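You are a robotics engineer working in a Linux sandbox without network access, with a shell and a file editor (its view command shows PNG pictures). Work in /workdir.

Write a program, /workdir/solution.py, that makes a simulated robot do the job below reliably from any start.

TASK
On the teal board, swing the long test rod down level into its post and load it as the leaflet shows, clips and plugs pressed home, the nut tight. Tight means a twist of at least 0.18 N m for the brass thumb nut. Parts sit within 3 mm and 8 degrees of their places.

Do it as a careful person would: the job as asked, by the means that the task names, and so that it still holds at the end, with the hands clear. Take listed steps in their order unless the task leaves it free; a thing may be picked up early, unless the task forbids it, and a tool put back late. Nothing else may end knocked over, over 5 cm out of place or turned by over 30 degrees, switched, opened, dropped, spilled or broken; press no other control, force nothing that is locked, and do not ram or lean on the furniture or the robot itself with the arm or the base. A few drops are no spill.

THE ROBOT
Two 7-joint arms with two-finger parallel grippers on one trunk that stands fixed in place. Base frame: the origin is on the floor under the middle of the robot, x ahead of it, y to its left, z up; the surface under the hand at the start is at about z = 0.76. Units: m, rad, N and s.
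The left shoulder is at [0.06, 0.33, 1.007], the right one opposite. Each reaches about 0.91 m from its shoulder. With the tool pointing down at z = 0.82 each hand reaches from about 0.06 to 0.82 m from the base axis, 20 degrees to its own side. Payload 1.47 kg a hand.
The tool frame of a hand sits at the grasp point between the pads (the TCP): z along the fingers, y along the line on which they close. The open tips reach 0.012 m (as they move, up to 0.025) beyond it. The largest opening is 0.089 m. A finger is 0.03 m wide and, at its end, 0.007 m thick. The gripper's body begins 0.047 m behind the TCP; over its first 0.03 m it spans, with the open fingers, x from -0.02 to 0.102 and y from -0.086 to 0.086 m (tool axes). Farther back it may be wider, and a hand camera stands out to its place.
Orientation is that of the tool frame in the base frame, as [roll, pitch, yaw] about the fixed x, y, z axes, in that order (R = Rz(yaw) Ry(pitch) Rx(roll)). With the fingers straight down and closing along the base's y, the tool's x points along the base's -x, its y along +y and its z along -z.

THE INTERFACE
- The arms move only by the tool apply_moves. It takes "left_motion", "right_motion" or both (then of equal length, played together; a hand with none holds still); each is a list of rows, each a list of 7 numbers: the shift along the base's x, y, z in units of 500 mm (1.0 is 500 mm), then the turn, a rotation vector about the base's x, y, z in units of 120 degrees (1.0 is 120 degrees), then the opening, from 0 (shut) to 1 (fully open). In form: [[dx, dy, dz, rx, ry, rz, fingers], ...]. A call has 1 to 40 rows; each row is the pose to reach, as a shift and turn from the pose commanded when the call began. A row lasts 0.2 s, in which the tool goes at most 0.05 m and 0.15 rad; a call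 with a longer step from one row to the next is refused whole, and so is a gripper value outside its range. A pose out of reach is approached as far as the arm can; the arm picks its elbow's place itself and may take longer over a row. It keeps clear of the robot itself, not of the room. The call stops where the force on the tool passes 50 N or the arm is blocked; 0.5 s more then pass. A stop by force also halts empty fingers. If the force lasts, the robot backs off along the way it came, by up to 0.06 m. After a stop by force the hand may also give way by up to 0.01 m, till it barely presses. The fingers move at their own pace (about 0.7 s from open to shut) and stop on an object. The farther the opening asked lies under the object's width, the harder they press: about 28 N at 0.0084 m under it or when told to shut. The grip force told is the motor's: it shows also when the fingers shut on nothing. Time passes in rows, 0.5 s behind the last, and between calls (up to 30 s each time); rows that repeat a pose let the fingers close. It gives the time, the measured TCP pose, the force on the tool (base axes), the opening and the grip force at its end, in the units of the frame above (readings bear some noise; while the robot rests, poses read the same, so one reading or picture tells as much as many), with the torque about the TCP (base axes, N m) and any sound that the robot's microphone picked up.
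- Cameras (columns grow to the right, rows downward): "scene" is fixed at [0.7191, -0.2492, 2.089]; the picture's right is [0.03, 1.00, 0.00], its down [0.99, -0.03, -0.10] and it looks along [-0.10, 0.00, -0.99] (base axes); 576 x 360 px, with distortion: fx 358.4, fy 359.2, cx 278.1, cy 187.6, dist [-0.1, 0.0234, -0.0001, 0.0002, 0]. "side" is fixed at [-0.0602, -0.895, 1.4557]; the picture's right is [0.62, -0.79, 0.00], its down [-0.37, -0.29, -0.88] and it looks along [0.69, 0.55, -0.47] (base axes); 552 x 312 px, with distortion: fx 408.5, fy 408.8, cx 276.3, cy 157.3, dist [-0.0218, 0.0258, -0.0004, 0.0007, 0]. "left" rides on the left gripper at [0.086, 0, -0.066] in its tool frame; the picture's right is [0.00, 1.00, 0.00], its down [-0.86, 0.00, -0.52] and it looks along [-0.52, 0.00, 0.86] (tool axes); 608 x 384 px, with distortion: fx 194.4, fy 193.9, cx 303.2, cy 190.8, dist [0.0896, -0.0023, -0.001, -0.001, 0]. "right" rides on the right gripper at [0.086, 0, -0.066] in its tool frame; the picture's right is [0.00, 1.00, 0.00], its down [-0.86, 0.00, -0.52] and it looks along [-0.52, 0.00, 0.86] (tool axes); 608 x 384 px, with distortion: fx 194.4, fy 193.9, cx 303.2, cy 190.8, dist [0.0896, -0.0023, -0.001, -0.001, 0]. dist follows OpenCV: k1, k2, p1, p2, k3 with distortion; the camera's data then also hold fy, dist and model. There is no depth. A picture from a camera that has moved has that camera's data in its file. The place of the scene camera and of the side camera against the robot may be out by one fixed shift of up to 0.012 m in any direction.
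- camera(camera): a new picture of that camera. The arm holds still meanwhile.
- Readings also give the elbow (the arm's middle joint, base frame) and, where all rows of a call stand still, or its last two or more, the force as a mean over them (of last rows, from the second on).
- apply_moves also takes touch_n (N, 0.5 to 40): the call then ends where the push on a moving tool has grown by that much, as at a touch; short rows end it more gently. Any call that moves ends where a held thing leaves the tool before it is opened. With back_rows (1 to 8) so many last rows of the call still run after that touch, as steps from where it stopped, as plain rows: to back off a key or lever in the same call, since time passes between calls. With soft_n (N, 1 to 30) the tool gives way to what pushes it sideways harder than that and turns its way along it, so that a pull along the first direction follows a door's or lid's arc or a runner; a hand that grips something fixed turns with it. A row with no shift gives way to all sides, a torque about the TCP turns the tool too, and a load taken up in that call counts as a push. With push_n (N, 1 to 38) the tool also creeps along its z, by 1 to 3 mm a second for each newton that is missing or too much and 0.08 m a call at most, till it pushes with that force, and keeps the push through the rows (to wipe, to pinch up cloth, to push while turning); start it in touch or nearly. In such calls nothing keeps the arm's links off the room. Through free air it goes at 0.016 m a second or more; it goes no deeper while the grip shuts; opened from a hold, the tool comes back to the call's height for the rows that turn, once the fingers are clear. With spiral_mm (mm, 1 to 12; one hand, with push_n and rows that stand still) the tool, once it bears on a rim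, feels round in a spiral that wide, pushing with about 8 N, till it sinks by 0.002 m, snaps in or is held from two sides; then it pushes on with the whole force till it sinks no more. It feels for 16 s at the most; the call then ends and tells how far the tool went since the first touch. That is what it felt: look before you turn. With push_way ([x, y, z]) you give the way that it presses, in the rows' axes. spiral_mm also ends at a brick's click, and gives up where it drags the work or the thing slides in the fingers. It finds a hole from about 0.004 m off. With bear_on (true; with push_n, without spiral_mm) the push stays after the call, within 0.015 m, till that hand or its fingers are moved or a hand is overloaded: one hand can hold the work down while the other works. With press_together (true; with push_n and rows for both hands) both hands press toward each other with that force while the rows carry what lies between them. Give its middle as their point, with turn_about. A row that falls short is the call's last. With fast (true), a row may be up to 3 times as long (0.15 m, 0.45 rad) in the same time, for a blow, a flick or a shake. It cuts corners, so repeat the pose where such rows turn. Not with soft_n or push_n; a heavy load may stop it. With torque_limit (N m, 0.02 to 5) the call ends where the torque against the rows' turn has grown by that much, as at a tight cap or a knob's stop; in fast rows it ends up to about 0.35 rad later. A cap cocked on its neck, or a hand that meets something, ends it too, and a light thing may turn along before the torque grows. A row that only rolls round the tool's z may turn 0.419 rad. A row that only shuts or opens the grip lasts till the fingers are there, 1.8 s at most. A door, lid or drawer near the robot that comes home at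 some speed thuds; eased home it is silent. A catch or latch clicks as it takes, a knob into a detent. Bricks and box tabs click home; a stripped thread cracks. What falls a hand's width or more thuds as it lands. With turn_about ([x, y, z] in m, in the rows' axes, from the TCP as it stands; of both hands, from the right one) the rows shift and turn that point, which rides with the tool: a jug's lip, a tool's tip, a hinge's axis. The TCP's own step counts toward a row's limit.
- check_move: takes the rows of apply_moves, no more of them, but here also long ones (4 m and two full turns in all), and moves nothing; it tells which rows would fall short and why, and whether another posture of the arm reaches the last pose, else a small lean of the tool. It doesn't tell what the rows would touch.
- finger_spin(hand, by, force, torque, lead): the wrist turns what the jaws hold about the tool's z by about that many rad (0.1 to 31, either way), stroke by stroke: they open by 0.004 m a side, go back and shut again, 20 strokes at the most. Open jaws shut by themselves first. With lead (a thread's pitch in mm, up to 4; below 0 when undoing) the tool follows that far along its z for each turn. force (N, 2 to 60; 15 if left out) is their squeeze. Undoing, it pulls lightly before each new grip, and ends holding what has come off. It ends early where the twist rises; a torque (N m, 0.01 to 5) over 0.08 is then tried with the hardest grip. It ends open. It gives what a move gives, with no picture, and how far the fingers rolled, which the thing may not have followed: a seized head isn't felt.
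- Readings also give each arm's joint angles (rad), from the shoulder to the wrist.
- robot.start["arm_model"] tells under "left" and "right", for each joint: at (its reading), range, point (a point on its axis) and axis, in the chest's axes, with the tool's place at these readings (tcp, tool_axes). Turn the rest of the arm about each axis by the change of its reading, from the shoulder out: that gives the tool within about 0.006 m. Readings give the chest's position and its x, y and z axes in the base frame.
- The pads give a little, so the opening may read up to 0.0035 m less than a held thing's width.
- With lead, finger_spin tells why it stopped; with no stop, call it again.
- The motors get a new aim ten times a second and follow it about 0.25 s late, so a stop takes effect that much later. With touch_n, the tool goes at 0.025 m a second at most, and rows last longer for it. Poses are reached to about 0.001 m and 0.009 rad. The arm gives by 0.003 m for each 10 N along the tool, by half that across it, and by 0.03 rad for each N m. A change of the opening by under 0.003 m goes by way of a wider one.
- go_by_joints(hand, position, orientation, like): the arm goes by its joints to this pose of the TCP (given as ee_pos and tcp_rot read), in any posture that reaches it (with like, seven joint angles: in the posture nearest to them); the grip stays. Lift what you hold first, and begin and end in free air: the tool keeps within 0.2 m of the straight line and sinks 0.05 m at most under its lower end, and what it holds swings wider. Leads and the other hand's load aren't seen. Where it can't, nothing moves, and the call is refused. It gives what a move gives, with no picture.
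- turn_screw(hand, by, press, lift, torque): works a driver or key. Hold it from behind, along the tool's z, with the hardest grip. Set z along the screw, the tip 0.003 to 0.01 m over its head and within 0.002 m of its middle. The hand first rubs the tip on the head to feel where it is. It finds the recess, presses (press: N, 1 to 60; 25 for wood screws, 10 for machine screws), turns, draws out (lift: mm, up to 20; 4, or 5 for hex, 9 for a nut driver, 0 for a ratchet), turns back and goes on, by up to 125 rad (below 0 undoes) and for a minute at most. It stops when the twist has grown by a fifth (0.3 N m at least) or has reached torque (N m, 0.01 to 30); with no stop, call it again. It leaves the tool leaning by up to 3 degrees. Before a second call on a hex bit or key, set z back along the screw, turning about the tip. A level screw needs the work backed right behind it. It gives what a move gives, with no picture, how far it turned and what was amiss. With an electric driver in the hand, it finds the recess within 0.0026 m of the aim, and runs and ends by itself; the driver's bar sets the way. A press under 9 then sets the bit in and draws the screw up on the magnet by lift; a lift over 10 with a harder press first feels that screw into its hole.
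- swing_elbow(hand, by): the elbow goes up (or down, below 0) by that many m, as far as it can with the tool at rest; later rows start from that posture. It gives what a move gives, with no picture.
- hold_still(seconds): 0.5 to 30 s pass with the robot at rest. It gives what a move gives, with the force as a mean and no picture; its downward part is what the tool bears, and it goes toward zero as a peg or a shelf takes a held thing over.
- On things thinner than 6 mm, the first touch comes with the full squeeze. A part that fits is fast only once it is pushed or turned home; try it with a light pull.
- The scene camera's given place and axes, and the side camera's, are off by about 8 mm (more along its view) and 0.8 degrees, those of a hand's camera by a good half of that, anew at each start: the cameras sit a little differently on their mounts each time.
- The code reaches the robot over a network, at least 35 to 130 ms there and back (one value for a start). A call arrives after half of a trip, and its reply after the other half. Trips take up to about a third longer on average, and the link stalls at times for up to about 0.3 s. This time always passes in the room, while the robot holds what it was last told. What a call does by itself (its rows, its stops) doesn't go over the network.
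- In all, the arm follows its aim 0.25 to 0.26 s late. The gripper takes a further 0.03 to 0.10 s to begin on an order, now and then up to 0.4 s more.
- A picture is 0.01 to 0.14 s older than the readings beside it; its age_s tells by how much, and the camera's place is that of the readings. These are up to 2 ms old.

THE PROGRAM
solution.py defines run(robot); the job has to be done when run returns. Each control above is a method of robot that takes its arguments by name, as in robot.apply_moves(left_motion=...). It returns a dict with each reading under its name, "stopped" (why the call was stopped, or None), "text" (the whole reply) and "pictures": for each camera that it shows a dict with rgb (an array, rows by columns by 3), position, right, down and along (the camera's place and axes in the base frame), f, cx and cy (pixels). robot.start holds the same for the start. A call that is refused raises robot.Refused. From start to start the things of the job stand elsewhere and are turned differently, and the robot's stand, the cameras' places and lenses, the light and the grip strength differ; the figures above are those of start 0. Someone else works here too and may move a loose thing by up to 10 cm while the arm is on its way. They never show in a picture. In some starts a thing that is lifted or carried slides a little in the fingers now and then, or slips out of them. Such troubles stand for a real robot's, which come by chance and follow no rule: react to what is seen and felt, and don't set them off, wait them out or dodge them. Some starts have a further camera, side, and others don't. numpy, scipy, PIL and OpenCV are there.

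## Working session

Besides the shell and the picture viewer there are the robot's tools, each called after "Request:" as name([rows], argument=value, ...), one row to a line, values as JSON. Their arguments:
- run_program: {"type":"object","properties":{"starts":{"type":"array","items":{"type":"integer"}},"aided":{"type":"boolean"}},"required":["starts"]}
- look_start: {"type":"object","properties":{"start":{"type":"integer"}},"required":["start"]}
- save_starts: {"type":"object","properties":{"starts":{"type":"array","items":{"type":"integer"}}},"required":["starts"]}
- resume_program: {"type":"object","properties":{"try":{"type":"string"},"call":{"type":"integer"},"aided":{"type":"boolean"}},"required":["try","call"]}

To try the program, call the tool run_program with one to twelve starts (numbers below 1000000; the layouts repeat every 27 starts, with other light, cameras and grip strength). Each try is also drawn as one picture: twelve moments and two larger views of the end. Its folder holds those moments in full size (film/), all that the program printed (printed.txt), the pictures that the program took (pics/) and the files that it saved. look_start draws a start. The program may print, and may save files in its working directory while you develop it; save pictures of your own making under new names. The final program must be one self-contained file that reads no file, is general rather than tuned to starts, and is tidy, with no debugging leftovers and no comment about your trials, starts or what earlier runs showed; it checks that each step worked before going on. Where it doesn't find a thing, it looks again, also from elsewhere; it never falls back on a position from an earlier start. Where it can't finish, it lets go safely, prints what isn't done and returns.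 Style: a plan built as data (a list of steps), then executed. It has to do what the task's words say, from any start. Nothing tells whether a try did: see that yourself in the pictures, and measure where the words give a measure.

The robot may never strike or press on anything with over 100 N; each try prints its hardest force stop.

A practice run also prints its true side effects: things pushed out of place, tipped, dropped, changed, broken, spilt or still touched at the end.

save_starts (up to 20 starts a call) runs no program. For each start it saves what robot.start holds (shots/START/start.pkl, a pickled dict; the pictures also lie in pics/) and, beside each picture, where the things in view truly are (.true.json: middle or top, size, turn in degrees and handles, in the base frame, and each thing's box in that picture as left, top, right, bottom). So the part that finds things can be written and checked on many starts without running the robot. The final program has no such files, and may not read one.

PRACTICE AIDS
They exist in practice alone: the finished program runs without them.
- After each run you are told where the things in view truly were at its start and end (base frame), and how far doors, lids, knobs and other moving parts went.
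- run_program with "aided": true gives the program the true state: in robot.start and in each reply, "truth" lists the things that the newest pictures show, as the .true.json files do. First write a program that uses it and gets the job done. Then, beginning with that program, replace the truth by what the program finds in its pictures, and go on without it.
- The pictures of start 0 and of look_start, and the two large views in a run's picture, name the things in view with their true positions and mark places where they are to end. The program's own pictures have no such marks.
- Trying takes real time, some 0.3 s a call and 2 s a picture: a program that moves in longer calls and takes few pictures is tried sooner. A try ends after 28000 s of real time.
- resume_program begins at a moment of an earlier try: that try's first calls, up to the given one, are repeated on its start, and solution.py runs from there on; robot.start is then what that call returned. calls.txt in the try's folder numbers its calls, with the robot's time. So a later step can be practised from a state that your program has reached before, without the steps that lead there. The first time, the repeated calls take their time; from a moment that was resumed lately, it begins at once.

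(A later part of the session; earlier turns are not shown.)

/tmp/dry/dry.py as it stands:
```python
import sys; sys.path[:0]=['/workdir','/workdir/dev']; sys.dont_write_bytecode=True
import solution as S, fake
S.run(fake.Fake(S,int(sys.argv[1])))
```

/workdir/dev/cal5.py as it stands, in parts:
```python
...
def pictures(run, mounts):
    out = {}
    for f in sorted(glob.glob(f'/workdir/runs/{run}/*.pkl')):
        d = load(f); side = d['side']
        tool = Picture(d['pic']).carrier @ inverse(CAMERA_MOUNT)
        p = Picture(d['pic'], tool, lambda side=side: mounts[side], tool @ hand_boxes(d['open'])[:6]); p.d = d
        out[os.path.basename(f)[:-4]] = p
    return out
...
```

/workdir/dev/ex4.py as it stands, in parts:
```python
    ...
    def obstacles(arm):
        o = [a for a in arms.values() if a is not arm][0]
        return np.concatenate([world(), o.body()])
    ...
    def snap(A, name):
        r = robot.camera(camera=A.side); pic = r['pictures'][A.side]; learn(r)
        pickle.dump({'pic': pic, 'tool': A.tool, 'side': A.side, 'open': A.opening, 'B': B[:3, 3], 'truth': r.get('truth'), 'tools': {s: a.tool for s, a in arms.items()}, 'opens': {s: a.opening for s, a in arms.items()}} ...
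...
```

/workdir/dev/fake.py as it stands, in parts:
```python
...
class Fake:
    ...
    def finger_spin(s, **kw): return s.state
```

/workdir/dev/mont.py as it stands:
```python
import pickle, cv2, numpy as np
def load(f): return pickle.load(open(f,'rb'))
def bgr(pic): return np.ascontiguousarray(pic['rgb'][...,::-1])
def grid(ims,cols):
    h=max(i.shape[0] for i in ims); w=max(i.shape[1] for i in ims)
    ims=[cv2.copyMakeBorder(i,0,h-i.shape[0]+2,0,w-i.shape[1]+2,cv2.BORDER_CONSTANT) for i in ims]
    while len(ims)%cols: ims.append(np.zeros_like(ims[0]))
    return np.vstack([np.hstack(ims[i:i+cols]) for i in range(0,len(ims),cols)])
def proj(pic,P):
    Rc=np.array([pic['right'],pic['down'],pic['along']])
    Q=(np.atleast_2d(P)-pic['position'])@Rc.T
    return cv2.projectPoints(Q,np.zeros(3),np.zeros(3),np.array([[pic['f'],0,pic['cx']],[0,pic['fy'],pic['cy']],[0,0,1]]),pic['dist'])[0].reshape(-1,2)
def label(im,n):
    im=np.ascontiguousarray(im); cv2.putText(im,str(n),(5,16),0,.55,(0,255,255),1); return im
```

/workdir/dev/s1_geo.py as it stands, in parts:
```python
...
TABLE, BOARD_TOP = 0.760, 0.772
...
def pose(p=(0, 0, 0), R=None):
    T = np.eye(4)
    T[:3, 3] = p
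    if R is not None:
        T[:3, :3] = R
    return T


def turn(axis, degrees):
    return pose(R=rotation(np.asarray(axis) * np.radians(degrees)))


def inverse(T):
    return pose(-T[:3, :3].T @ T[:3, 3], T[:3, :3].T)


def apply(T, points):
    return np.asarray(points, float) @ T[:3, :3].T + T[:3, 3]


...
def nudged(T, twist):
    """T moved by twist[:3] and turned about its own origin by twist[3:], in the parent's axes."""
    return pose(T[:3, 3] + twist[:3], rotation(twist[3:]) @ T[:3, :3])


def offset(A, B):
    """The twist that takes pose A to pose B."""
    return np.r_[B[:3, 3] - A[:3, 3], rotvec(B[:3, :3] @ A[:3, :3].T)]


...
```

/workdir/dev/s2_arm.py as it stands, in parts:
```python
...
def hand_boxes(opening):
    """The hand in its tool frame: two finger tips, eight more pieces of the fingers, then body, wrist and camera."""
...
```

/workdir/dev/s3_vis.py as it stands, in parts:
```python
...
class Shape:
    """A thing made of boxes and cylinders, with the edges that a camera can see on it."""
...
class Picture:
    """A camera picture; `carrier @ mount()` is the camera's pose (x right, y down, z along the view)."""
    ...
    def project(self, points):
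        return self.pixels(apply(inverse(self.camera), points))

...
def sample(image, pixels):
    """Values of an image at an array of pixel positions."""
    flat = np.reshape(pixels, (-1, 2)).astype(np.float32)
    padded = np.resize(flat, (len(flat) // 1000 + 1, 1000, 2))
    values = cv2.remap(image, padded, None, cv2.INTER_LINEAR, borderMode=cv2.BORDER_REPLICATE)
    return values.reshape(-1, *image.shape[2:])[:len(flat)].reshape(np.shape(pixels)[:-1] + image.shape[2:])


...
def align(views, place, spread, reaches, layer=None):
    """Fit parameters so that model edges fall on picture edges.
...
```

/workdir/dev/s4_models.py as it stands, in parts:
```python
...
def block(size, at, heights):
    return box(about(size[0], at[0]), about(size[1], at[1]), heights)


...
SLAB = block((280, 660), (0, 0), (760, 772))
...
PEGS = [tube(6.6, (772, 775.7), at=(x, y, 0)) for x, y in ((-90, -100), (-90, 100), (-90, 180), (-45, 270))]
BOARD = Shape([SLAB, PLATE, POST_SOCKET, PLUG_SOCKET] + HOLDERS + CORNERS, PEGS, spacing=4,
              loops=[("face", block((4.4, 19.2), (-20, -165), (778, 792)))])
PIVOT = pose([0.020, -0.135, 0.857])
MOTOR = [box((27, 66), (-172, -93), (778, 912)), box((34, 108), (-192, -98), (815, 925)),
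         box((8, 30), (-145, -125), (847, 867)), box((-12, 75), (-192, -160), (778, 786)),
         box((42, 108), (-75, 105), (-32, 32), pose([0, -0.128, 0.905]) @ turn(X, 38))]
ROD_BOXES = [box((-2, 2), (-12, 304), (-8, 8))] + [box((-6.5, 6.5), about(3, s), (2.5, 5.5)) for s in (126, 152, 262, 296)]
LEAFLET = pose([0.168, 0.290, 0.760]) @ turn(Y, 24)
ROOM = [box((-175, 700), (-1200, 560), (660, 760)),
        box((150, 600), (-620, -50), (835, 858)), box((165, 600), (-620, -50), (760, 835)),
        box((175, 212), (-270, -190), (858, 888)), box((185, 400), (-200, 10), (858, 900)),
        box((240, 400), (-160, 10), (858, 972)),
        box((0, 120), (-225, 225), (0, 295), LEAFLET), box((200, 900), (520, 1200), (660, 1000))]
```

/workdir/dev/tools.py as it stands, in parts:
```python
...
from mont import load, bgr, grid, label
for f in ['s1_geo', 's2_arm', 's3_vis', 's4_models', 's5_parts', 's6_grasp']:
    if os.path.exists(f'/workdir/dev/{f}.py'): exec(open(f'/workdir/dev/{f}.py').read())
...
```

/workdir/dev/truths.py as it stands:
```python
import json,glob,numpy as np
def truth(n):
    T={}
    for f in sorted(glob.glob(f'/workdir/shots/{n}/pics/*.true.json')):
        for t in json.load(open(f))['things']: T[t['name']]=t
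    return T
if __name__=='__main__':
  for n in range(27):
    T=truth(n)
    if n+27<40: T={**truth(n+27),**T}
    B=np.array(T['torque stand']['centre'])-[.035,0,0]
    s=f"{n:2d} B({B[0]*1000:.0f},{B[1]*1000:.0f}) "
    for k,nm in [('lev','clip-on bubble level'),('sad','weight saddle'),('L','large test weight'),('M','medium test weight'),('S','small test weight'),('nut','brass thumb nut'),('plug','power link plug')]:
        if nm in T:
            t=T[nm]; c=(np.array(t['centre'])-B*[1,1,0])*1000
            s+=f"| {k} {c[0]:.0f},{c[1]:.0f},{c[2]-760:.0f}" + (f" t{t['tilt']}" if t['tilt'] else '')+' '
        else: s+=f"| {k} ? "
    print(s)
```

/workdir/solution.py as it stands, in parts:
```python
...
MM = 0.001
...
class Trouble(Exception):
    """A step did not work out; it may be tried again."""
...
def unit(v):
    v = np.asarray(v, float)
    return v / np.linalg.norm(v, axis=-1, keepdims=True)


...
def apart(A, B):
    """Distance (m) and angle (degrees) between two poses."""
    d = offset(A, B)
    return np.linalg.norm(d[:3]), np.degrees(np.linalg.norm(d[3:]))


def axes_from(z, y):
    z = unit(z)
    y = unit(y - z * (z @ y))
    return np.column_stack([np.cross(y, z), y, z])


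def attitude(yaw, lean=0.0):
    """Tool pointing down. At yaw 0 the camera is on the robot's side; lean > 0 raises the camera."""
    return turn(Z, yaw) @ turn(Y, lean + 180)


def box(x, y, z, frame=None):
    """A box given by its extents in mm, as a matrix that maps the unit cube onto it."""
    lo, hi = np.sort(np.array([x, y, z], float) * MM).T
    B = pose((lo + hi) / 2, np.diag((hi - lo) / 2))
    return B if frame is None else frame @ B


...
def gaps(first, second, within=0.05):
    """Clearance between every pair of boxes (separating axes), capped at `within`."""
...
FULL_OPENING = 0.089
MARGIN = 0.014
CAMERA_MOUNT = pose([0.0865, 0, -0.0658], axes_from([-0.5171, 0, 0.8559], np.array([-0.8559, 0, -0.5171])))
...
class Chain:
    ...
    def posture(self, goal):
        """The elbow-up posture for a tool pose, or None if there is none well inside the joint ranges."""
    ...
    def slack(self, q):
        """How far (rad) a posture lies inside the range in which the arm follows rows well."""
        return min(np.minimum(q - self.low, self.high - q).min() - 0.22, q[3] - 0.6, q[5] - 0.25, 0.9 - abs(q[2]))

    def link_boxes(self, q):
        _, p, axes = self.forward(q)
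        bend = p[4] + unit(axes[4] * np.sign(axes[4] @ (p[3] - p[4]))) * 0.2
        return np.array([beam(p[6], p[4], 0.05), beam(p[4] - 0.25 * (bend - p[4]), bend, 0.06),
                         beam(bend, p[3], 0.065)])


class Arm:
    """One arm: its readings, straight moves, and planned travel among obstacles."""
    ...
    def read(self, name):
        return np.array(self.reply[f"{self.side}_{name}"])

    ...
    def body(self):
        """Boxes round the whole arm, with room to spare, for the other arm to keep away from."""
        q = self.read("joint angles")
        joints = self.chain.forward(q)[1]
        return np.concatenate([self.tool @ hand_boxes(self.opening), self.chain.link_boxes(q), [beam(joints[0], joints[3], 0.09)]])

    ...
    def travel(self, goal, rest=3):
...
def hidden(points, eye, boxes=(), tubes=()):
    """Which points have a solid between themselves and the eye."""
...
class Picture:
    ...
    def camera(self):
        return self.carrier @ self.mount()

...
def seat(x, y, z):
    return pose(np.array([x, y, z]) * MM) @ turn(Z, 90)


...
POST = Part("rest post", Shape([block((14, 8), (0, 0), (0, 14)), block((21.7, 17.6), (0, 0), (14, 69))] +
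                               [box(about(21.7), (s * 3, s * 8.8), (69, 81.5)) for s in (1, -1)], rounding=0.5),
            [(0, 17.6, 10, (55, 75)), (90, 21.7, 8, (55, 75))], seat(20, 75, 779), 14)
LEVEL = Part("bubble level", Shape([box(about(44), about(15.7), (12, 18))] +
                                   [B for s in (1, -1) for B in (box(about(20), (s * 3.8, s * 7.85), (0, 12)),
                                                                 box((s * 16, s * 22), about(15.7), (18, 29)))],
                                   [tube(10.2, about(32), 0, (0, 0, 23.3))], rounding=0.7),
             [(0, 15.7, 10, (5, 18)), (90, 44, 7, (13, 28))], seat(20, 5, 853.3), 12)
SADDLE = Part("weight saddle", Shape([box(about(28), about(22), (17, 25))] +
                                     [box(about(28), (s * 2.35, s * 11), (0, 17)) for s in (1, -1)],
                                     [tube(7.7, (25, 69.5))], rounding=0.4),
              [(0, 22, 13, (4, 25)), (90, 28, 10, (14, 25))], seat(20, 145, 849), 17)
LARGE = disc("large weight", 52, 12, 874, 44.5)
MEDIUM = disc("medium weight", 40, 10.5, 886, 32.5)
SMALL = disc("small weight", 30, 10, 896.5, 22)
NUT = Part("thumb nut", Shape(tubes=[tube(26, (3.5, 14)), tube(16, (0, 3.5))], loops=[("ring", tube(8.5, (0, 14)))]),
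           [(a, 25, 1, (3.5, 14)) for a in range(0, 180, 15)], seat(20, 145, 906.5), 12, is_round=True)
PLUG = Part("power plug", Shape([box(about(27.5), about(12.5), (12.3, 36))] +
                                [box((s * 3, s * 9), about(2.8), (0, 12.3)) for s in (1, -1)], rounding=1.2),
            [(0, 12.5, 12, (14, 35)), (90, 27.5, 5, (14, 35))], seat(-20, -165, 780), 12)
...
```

View /workdir/view/a.png

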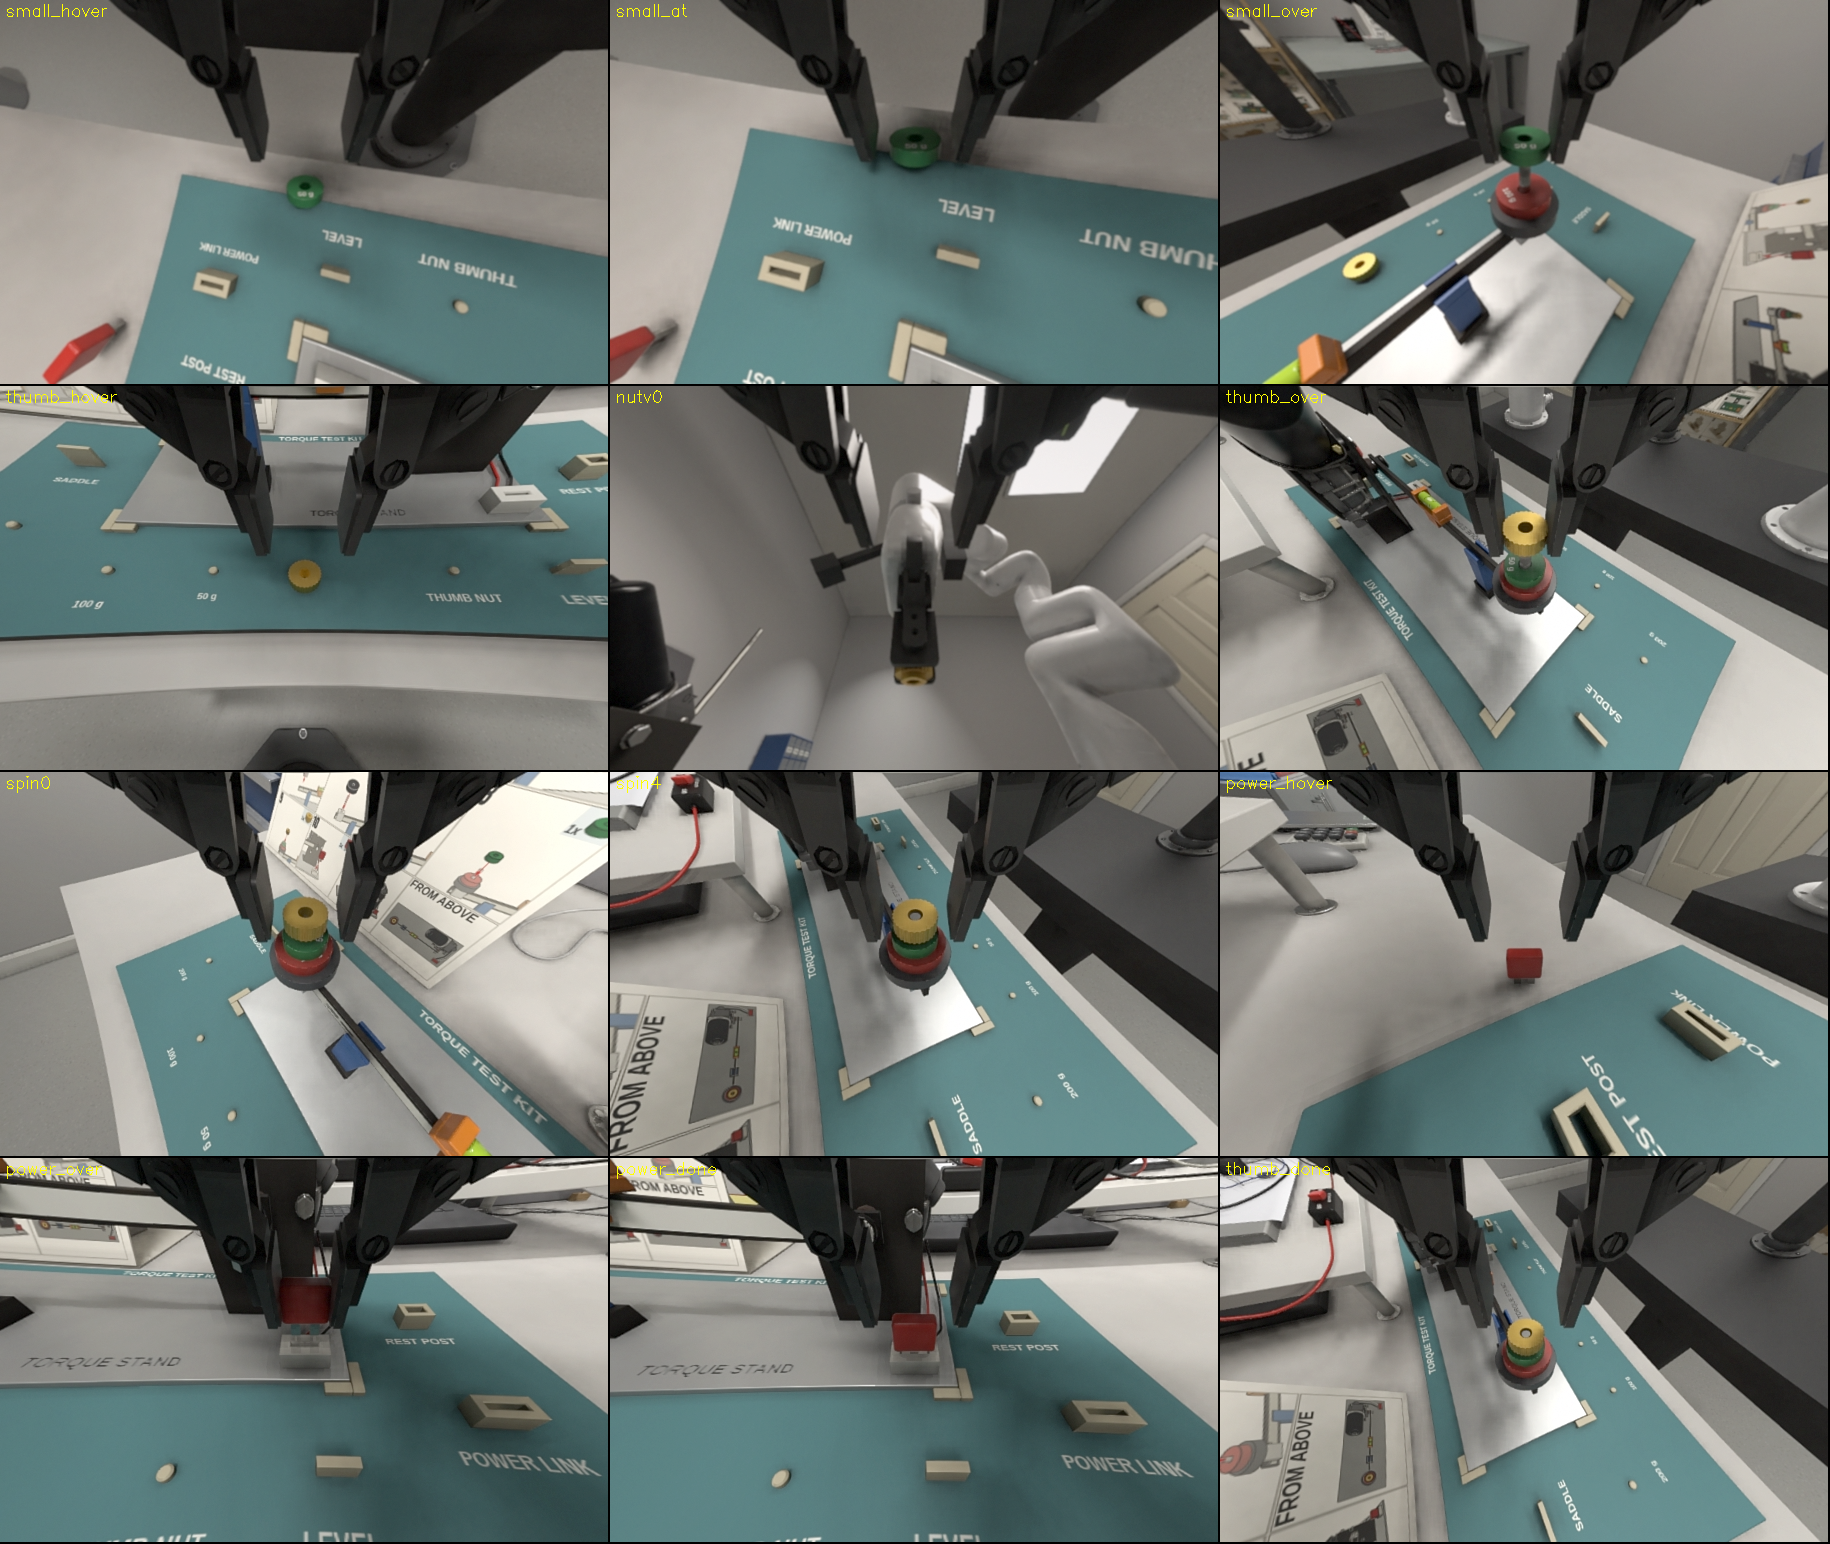

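```bash
cd /workdir
cd dev && cat > s7_eyes.py <<'EOF'


# ---------------------------------------------------------------- finding the board

def ramp(values, low, high):
    return np.clip((values - low) / (high - low), 0, 1)


def colours(picture):
    """Hue (degrees), saturation and brightness of a picture, balanced so that its light greys are neutral and near 1."""
    if "hsv" not in picture.layers:
        rgb = cv2.GaussianBlur(picture.rgb, (0, 0), 0.7)
        flat = rgb[::4, ::4].reshape(-1, 3)
        greys = flat[(np.ptp(flat, axis=1) < 0.22 * flat.max(1)) & (flat.max(1) < 250)]
        greys = greys[greys.sum(1) >= np.median(greys.sum(1))] if len(greys) > 50 else flat
        hsv = cv2.cvtColor((rgb / (np.median(greys, axis=0) + 1)).astype(np.float32), cv2.COLOR_RGB2HSV)
        hsv[..., 1] *= hsv[..., 2] / (hsv[..., 2] + 0.04)
        picture.layers["hsv"] = np.moveaxis(hsv, -1, 0)
    return picture.layers["hsv"]


def tint(hue, spread, saturation):
    """A layer that is near 1 where a picture has this hue and at least this saturation."""
    def layer(picture):
        if layer not in picture.layers:
            h, s, _ = colours(picture)
            away = np.abs((h - hue + 180) % 360 - 180)
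            picture.layers[layer] = ramp(away, 1.4 * spread, 0.8 * spread) * ramp(s, 0.6 * saturation, 1.3 * saturation)
        return picture.layers[layer]
    return layer


TEAL = tint(183, 17, 0.25)
BOARD_FACE = Shape(loops=[("face", SLAB)], spacing=5)


def planar(T, x):
    return nudged(T, np.array([x[0], x[1], 0, 0, 0, x[2]]))


def spot_board(pictures):
    """The board's rough pose: the rectangle that holds most of the teal that the pictures show. None if there is too little."""
    cell, best = 0.005, (0.0, None)
    u, v = np.meshgrid(np.arange(-80, 81) * cell, np.arange(-150, 151) * cell, indexing="ij")
    for yaw in range(-20, 21, 2):
        frame = pose([0.55, 0, 0]) @ turn(Z, yaw)
        ground = apply(frame, np.stack([u, v, np.full(u.shape, BOARD_TOP)], -1))
        teal = np.zeros(u.shape, np.float32)
        for picture in pictures:
            at = picture.project(ground)
            teal = np.maximum(teal, sample(TEAL(picture), at) * picture.inside(at))
        inside, around = (cv2.boxFilter(teal, -1, (133 + rim, 57 + rim), normalize=False, borderType=cv2.BORDER_CONSTANT)
                          for rim in (0, 8))
        score = (2 * inside - around) / (133 * 57)
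        i = np.unravel_index(np.argmax(score), score.shape)
        best = max(best, (score[i], frame @ pose([u[i], v[i], 0])), key=lambda item: item[0])
    if best[0] < 0.3:
        return None
    x = align([(p, BOARD_FACE) for p in pictures], lambda x, i: inverse(pictures[i].camera) @ planar(best[1], x),
              [0.02, 0.02, 0.05], (8, 5, 3), TEAL)
    return planar(best[1], x)
EOF
sed -i "s/'s6_grasp'\]/'s6_grasp', 's7_eyes']/" tools.py
cat > t2.py <<'EOF'
from tools import *
from truths import truth
import time
np.set_printoptions(precision=1, suppress=True, linewidth=200)
ims=[]
for n in range(40):
    st=load(f'/workdir/shots/{n}/start.pkl'); T=truth(n)
    B=pose(np.array(T['torque stand']['centre'])*[1,1,0]-[.035,0,0])
    ps=[]
    for s in ('left','right'):
        tool=pose(st[s+'_ee_pos'],Rotation.from_euler('xyz',st[s+'_tcp_rot']).as_matrix())
        ps.append(Picture(st['pictures'][s],blockers=tool@hand_boxes(.089)[:10]))
    t=time.time(); b=spot_board(ps); t=time.time()-t
    sc=spot_board([Picture(st['pictures']['scene'])])
    print(n, None if b is None else offset(B,b)[[0,1,5]]*1000, None if sc is None else offset(B,sc)[[0,1,5]]*1000, round(t,1), st['left_ee_pos'], st['right_ee_pos'], st['left_tcp_rot'])
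    if n%7==0: ims+=[bgr(st['pictures']['left']),cv2.cvtColor((TEAL(ps[0])*255).astype(np.uint8),cv2.COLOR_GRAY2BGR)]
cv2.imwrite('/workdir/view/a.png',cv2.resize(grid(ims,4),None,fx=.7,fy=.7))
EOF
python3 t2.py
```

```text
0 [ 0. -5.  0.] [-5. 15.  0.] 0.3 [0.3347, 0.2031, 1.1617] [0.3597, -0.1545, 1.1886] [-3.142, 0.0, 3.142]
1 [ 0. -5.  0.] [-15.   5.   0.] 0.3 [0.3419, 0.1912, 1.1153] [0.3461, -0.1829, 1.1887] [3.141, 0.0, 3.141]
2 [-5.  0.  0.] [ 5. 10.  0.] 0.3 [0.3907, 0.4484, 1.1626] [0.32, 0.0129, 1.1827] [-3.142, 0.0, -3.141]
3 [ 0. -5.  0.] [-25.  -5.   0.] 0.3 [0.401, 0.2314, 1.1092] [0.3832, -0.0801, 1.0985] [3.141, 0.0, -3.142]
4 [-10.  -5.   0.] [-10. -20.   0.] 0.3 [0.2881, 0.2656, 1.1884] [0.3824, -0.0846, 1.1732] [3.142, 0.0, 3.142]
5 [-5.  0.  0.] [-5.  5.  0.] 0.3 [0.3756, 0.111, 1.1532] [0.3985, -0.2347, 1.1073] [-3.141, 0.0, 3.142]
6 [0. 0. 0.] [-19.1   2.4  34.9] 0.3 [0.3749, 0.1134, 1.1083] [0.3421, -0.1903, 1.113] [-3.141, 0.0, -3.141]
7 [-5. -5.  0.] [-5. -5.  0.] 0.3 [0.39, 0.2492, 1.096] [0.3827, -0.0835, 1.1803] [3.141, 0.0, -3.141]
8 [0. 0. 0.] [20.  5.  0.] 0.3 [0.3506, 0.3015, 1.1734] [0.3912, 0.0214, 1.1076] [-3.14, 0.002, 3.14]
9 [0. 0. 0.] [ 5. 25.  0.] 0.3 [0.3306, 0.2099, 1.1855] [0.3176, -0.0406, 1.1608] [3.141, 0.0, -3.141]
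10 [-5.  0.  0.] [ 10. -10.   0.] 0.3 [0.3296, 0.2116, 1.1552] [0.3833, -0.0808, 1.1825] [3.142, 0.0, 3.141]
11 [-5.  5.  0.] [15. 10.  0.] 0.3 [0.3908, 0.0266, 1.065] [0.3733, -0.2736, 1.1078] [-3.142, 0.0, -3.142]
12 [0. 0. 0.] [10. -5.  0.] 0.3 [0.3347, 0.2034, 1.1746] [0.3787, -0.0992, 1.1149] [3.142, 0.0, 3.141]
13 [-10.   0.   0.] [-5. 10.  0.] 0.3 [0.3675, 0.1351, 1.1691] [0.3571, -0.1605, 1.1587] [3.142, 0.0, 3.142]
14 [0. 5. 0.] [-15.  10.   0.] 0.2 [0.3418, 0.3122, 1.1513] [0.3886, -0.0488, 1.0896] [-3.141, 0.0, -3.141]
15 [-5.  0.  0.] [15.  5.  0.] 0.2 [0.3922, 0.3922, 1.1653] [0.3192, -0.0283, 1.1421] [-3.141, 0.0, 3.141]
16 [-5. -5.  0.] [15. -5.  0.] 0.2 [0.3696, 0.1298, 1.1421] [0.3286, -0.2126, 1.1834] [-3.141, 0.0, -3.141]
17 [-10.   0.   0.] [0. 0. 0.] 0.2 [0.3721, 0.1223, 1.18] [0.3494, -0.1761, 1.1865] [-3.141, 0.0, 3.141]
18 [-5.  0.  0.] [15.  0.  0.] 0.2 [0.3999, 0.2332, 1.1352] [0.3618, -0.15, 1.0914] [-3.142, 0.0, 3.142]
19 [0. 5. 0.] [-7.5  7.8 34.9] 0.3 [0.3661, 0.1391, 1.1457] [0.3517, -0.1721, 1.1273] [-3.142, 0.0, -3.142]
20 [ -5. -10.   0.] [ 5. -5.  0.] 0.4 [0.3785, 0.1003, 1.1679] [0.3339, -0.2045, 1.1682] [-3.141, 0.0, -3.142]
21 [0. 0. 0.] [-10.  -5.   0.] 0.4 [0.3793, 0.0968, 1.1526] [0.3463, -0.1825, 1.1576] [3.14, 0.0, -3.141]
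22 [ 0. -5.  0.] [10. -5.  0.] 0.2 [0.355, 0.165, 1.1624] [0.366, -0.1395, 1.0888] [3.142, 0.0, -3.141]
23 [ 0. -5.  0.] [-10.   0.   0.] 0.2 [0.3283, 0.2132, 1.1431] [0.3811, -0.089, 1.1025] [3.141, 0.0, 3.141]
24 [-5.  5.  0.] [-5. -5.  0.] 0.2 [0.3677, 0.1353, 1.1329] [0.3555, -0.1646, 1.1389] [3.142, 0.0, 3.141]
25 [ 0. -5.  0.] [-5.  0.  0.] 0.2 [0.3777, 0.103, 1.0875] [0.3443, -0.1864, 1.1181] [3.14, 0.0, 3.141]
26 [ 0. -5.  0.] [5. 0. 0.] 0.2 [0.3939, 0.2425, 1.1075] [0.382, -0.0868, 1.1897] [-3.141, 0.0, -3.142]
27 [-10.  -5.   0.] [10. 10.  0.] 0.2 [0.4097, 0.2156, 1.1673] [0.3663, -0.1382, 1.1127] [3.141, 0.0, -3.141]
28 [5. 0. 0.] [-10. -15.   0.] 0.2 [0.3651, 0.1422, 1.1601] [0.3468, -0.1817, 1.1105] [3.142, 0.0, 3.141]
29 [ -5. -10.   0.] [-20.8   2.4  34.9] 0.2 [0.3392, 0.3151, 1.1294] [0.4609, -0.0417, 1.1126] [3.141, 0.0, -3.141]
30 [ 0. -5.  0.] [-10.  20.   0.] 0.2 [0.3699, 0.2781, 1.1191] [0.386, -0.0653, 1.1762] [-3.141, 0.0, 3.142]
31 [0. 0. 0.] [20.  5.  0.] 0.2 [0.3828, 0.2599, 1.1283] [0.3883, -0.0492, 1.0893] [3.142, 0.0, 3.142]
32 [-5.  0.  0.] [15. 30.  0.] 0.2 [0.3753, 0.1122, 1.1628] [0.4244, -0.2746, 1.1354] [3.142, 0.0, 3.141]
33 [-5.  0.  0.] [10.  0.  0.] 0.2 [0.3523, 0.1712, 1.1062] [0.3611, -0.1517, 1.0865] [3.142, 0.0, -3.141]
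34 [-5.  0.  0.] [-17.2  -2.6  34.9] 0.2 [0.3614, 0.1508, 1.1039] [0.379, -0.0986, 1.1236] [-3.141, 0.0, 3.141]
35 [-5.  0.  0.] [-25.  -5.   0.] 0.2 [0.3382, 0.3157, 1.1457] [0.3906, -0.0289, 1.0864] [3.142, 0.0, 3.141]
36 [0. 0. 0.] [ 10. -20.   0.] 0.2 [0.3836, 0.259, 1.1083] [0.3192, -0.0261, 1.1745] [3.142, 0.0, 3.141]
37 [-5.  0.  0.] [-10.  -5.   0.] 0.3 [0.3806, 0.2635, 1.0884] [0.3835, -0.0797, 1.1561] [-3.141, 0.0, -3.141]
38 [ 5. -5.  0.] [20.  0.  0.] 0.2 [0.3911, 0.0227, 1.1915] [0.368, -0.2806, 1.1413] [-3.142, 0.0, -3.141]
39 [-5.  0.  0.] [10. 10.  0.] 0.2 [0.3831, 0.2597, 1.1233] [0.3866, -0.063, 1.1454] [3.141, 0.002, -3.14]
```

View /workdir/view/a.png

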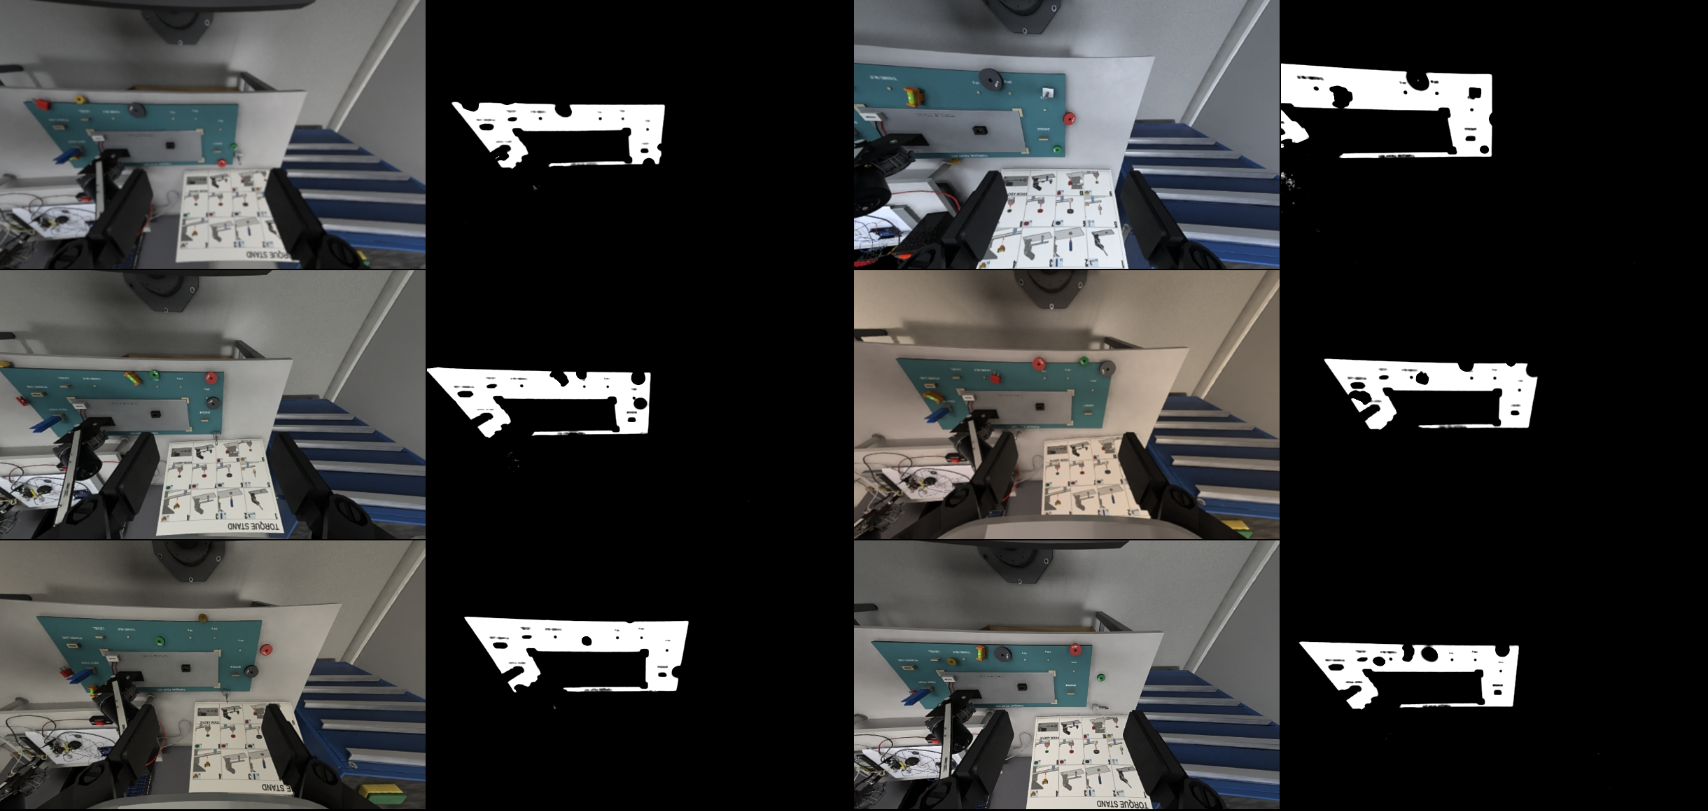

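```bash
cd /workdir/dev && python3 - <<'EOF'
s=open('s7_eyes.py').read()
s=s.replace('BOARD_FACE = Shape(loops=[("face", SLAB)], spacing=5)','BOARD_FACE = Shape([block((280, 660), (0, 0), (771.7, 772))], spacing=5)')
s+='''

class Bench:
    """The arms, their cameras, and what is known of the things on the table."""

    def __init__(self, robot):
        self.robot = robot
        self.arms = self.left, self.right = [Arm(robot, side, self.obstacles) for side in ("left", "right")]
        self.mounts = {arm: CAMERA_MOUNT for arm in self.arms}
        self.board = None
        self.leaflet = LEAFLET
        self.rod_angle = ROD_RAISED
        self.places = {}

    def other(self, arm):
        return self.left if arm is self.right else self.right

    def furniture(self):
        """Boxes round what stands on the table, apart from the board's own fittings and the loose parts."""
        rod = PIVOT @ turn(X, self.rod_angle) @ np.array(ROD_BOXES)
        return self.board @ np.concatenate([MOTOR, ROOM, rod, self.leaflet @ np.array(LEAFLET_BOXES)])

    def boxes(self, without=None):
        parts = [T @ part.solids for part, T in self.places.items() if part is not without]
        columns = [arm.chain.column for arm in self.arms]
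        return np.concatenate([self.furniture(), self.board @ BOARD.boxes, self.board @ PEG_BOXES, columns] + parts)

    def obstacles(self, arm):
        return np.concatenate([self.boxes(), self.other(arm).body()])

    def picture(self, arm, reply=None):
        """A picture from a hand's camera. The tool's place is the mean of the two readings that tell it."""
        arm.reply = reply or self.robot.camera(camera=arm.side)
        data = arm.reply["pictures"][arm.side]
        told = pose(data["position"], axes_from(data["along"], np.array(data["down"]))) @ inverse(CAMERA_MOUNT)
        tool = nudged(told, offset(told, arm.tool) / 2)
        blockers = [tool @ hand_boxes(arm.opening)[:11]] + ([] if self.board is None else [self.furniture()])
        picture = Picture(data, tool, lambda: self.mounts[arm], np.concatenate(blockers))
        picture.arm = arm
        return picture

    def make_room(self, arm):
        """Park the other arm."""
        other = self.other(arm)
        if apart(other.tool, other.home)[0] > 0.03:
            other.travel(other.home, rest=0)

    def viewpoints(self, arms, target, distance, rating):
        """(arm, tool pose) pairs from which a camera has a free view of a point, the best first.

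        rating(yaws, directions) gives the cost of each hand yaw with its direction from the point to the camera.
        """
        grid = np.array(list(itertools.product(range(0, 360, 20), (-30, -15, 0, 15, 30, 50, 70), (4, 16, 30), (1, 1.25, 1.6, 2.1))))
        tools = np.array([attitude(yaw, lean) for yaw, lean in grid[:, :2]])
        cameras, off = tools @ CAMERA_MOUNT, np.radians(grid[:, 2:3])
        directions = cameras[:, :3, 1] * np.sin(off) - cameras[:, :3, 2] * np.cos(off)
        eyes = target + directions * distance * grid[:, 3:]
        tools[:, :3, 3] = eyes - cameras[:, :3, 3]
        base = rating(grid[:, 0], directions) + 3 * (grid[:, 3] - 1) + (grid[:, 1] / 60) ** 2 + (grid[:, 2] / 45) ** 2
        boxes, walls, queue = self.boxes(), self.furniture(), []
        rim = target + 0.016 * np.array([X, -X, Y, -Y, 0.3 * Z])
        for i in np.argsort(base):
            while queue and queue[0][0] < base[i]:
                yield queue.pop(0)[1:]
            cost = base[i] + 6 * hidden(rim, eyes[i], walls).mean()
            if cost > base[i] + 3 or gaps(tools[i] @ hand_boxes(FULL_OPENING), boxes, 0.02).min() < 1.2 * MARGIN:
                continue
            for arm in arms:
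                q = arm.chain.posture(tools[i])
                if q is not None and gaps(arm.chain.link_boxes(q), boxes).min() > 1.2 * MARGIN:
                    effort = 0.25 * np.abs(q - arm.read("joint angles")).max() + 3 * max(0.0, 0.3 - arm.chain.slack(q))
                    effort += np.linalg.norm(target[:2] - arm.chain.points[0, :2])
                    queue = sorted(queue + [(cost + effort, arm, tools[i])], key=lambda item: item[0])
        yield from (item[1:] for item in queue)

    def look(self, arms, target, distance, rating):
        for arm, tool in itertools.islice(self.viewpoints(arms, target, distance, rating), 6):
            self.make_room(arm)
            arm.order = FULL_OPENING
            try:
                arm.travel(tool)
                return self.picture(arm)
            except Trouble:
                continue
        raise Trouble("no camera could be brought to a view")

    def overview(self, arm, target, direction, yaw):
        def rating(yaws, directions):
            return 12 * (1 - directions @ unit(direction)) + 4 * (1 - np.cos(np.radians(yaws - yaw)))
        return self.look([arm], apply(self.board, np.array(target) * MM), 0.28, rating)

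    def calibrate(self, pictures):
        """Fit the board's pose and both camera mounts to the board's edges in the pictures."""
        for shape, reaches, layer in [(BOARD_FACE, (10, 6, 4, 3), TEAL), (BOARD, (3, 2, 1.5, 1.5), None)]:
            board, known = self.board, {arm: offset(CAMERA_MOUNT, self.mounts[arm]) for arm in self.arms}

            def mount(x, arm):
                return nudged(CAMERA_MOUNT, known[arm] + (x[3:9] if arm is self.left else x[9:]))

            x = align([(p, shape) for p in pictures],
                      lambda x, i: inverse(pictures[i].carrier @ mount(x, pictures[i].arm)) @ planar(board, x),
                      [0.01, 0.01, 0.03] + ([0.008] * 3 + [0.012] * 3) * 2, reaches, layer)
            self.board, self.mounts = planar(board, x), {arm: mount(x, arm) for arm in self.arms}


OVERVIEWS = [("right", (-90, -90, 772), (-0.15, 0.2, 1), -90), ("right", (-30, -290, 772), (0.1, -0.1, 1), -180),
             ("right", (100, -260, 772), (0.0, -0.45, 1), -270), ("left", (-90, 130, 772), (-0.15, -0.2, 1), 90),
             ("left", (-20, 300, 772), (0.1, 0.1, 1), 180), ("left", (130, 130, 772), (-0.1, 0.4, 1), 270)]
'''
open('s7_eyes.py','w').write(s)
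s=open('s4_models.py').read()
s=s.replace('''LEAFLET = pose([0.168, 0.290, 0.760]) @ turn(Y, 24)
''','''ROD_RAISED = 54.8
LEAFLET = pose([0.168, 0.290, 0.760])
LEAFLET_BOXES = [box((0, 120), (-225, 225), (0, 295), turn(Y, 24))]
''').replace("        box((0, 120), (-225, 225), (0, 295), LEAFLET), box((200, 900), (520, 1200), (660, 1000))]","        box((200, 900), (520, 1200), (660, 1000))]")
s=s.replace("BOARD = Shape(","PEG_BOXES = np.array(PEGS)\nBOARD = Shape(")
open('s4_models.py','w').write(s)
EOF
cat > ex6.py <<'EOF'
import pickle, time
NAMES = {'forked rest post': POST, 'clip-on bubble level': LEVEL, 'weight saddle': SADDLE, 'large test weight': LARGE, 'medium test weight': MEDIUM,
         'small test weight': SMALL, 'brass thumb nut': NUT, 'power link plug': PLUG}
np.set_printoptions(precision=2, suppress=True, linewidth=200)
def run(robot):
    T = {}; b = Bench(robot); log = []
    def keep(p, name):
        A = p.arm; r = A.reply
        for t in r.get('truth') or []: T[t['name']] = t
        log.append({'name': name, 'pic': r['pictures'][A.side], 'carrier': p.carrier, 'tool': A.tool, 'side': A.side, 'open': A.opening, 'truth': dict(T), 'blockers': p.blockers})
        print(name, A.side, r.get('time'), round(time.time() - t0)); return p
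    t0 = time.time()
    ps = [keep(b.picture(a, robot.start), 'start') for a in b.arms]
    b.board = spot_board(ps)
    Bt = pose(np.array(T['torque stand']['centre']) * [1, 1, 0] - [0.035, 0, 0])
    b.places[POST] = b.board @ seat(30, -260, 773)
    ps = [b.picture(a, robot.start) for a in b.arms]
    try:
        for side, *spec in OVERVIEWS:
            ps.append(keep(b.overview(getattr(b, side), *spec), 'ov'))
        b.calibrate(ps)
        print('board', offset(Bt, b.board) * 1000, [offset(CAMERA_MOUNT, m) * 1000 for m in b.mounts.values()])
        for n, part in NAMES.items():
            if n in T and part is not POST:
                t = T[n]; h = (t['foot_top_z'][1] - t['foot_top_z'][0]) / 2
                b.places[part] = pose(t['centre']) @ (turn(Z, t['yaw']) if t['tilt'] < 45 else turn(Z, t['yaw']) @ turn(X, 90)) @ pose(-part.middle)
        todo = sorted([n for n in NAMES if n in T and NAMES[n] is not POST], key=lambda n: -T[n]['centre'][1])
        for n in todo:
            part = NAMES[n]
            c = np.array(T[n]['centre'])
            try:
                p = keep(b.look(b.arms, c, 0.13, lambda yaws, d: 8 * (d[:, 2] - 0.85) ** 2), part.name)
                first = unit(p.eye - c)
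                keep(b.look([p.arm], c, 0.13, lambda yaws, d: 8 * (d[:, 2] - 0.7) ** 2 + 6 * np.maximum(0, d @ first - 0.55)), part.name)
            except Trouble as e: print(n, e)
    finally:
        pickle.dump({'log': log, 'mounts': {a.side: m for a, m in b.mounts.items()}, 'board': b.board, 'Bt': Bt}, open('data.pk', 'wb'))
EOF
cd /workdir; cat dev/s[1-7]_*.py dev/ex6.py > solution.py; cd /tmp/dry; for n in 3 29; do python3 dry.py $n 2>&1 | tail -30; done
```

```text
start left 0.0 0
start right 0.0 0
ov right 0.0 1
ov right 0.0 1
   fake: short [ 0.95  1.05 -1.5   1.96  1.1   1.32  3.05]
ov right 0.0 2
ov left 0.0 3
ov left 0.0 4
   fake: short [ 1.18  1.09 -1.53  1.84  1.07  1.62  3.05]
ov left 0.0 5
board [-2.01 -1.12  0.    0.    0.   -2.1 ] [array([ 1.02, -2.92, -1.21, -8.13, -5.92, -0.5 ]), array([-1.02,  1.19,  3.77, -4.18,  1.47,  1.37])]
small weight left 0.0 9
small weight left 0.0 10
large weight left 0.0 11
large test weight no camera could be brought to a view
medium test weight no free way for the left hand
weight saddle no free way for the left hand
power link plug no free way for the left hand
clip-on bubble level no free way for the left hand
brass thumb nut no free way for the left hand
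start left 0.0 0
start right 0.0 0
ov right 0.0 1
ov right 0.0 1
   fake: short [ 0.51  1.11 -1.3   1.57  1.07  1.6   3.05]
ov right 0.0 2
ov left 0.0 3
ov left 0.0 4
   fake: short [ 0.9   1.15 -1.42  1.18  1.02  1.76  3.05]
ov left 0.0 5
board [-1.02 -2.58  0.    0.    0.   -3.63] [array([ -0.87,  -1.37,   2.02,  -7.58, -10.32,  -0.84]), array([ 4.34, -1.14, -1.74, -2.61,  4.92,  0.74])]
   fake: short [ 0.72  1.3  -1.39  0.79  1.15  1.57  2.02]
weight saddle left 0.0 7
   fake: short [ 0.39  1.51 -0.99  0.82  0.79  1.11 -1.2 ]
weight saddle no camera could be brought to a view
small test weight no camera could be brought to a view
large test weight no camera could be brought to a view
medium test weight no camera could be brought to a view
clip-on bubble level no free way for the left hand
power link plug no free way for the left hand
brass thumb nut no free way for the left hand
```

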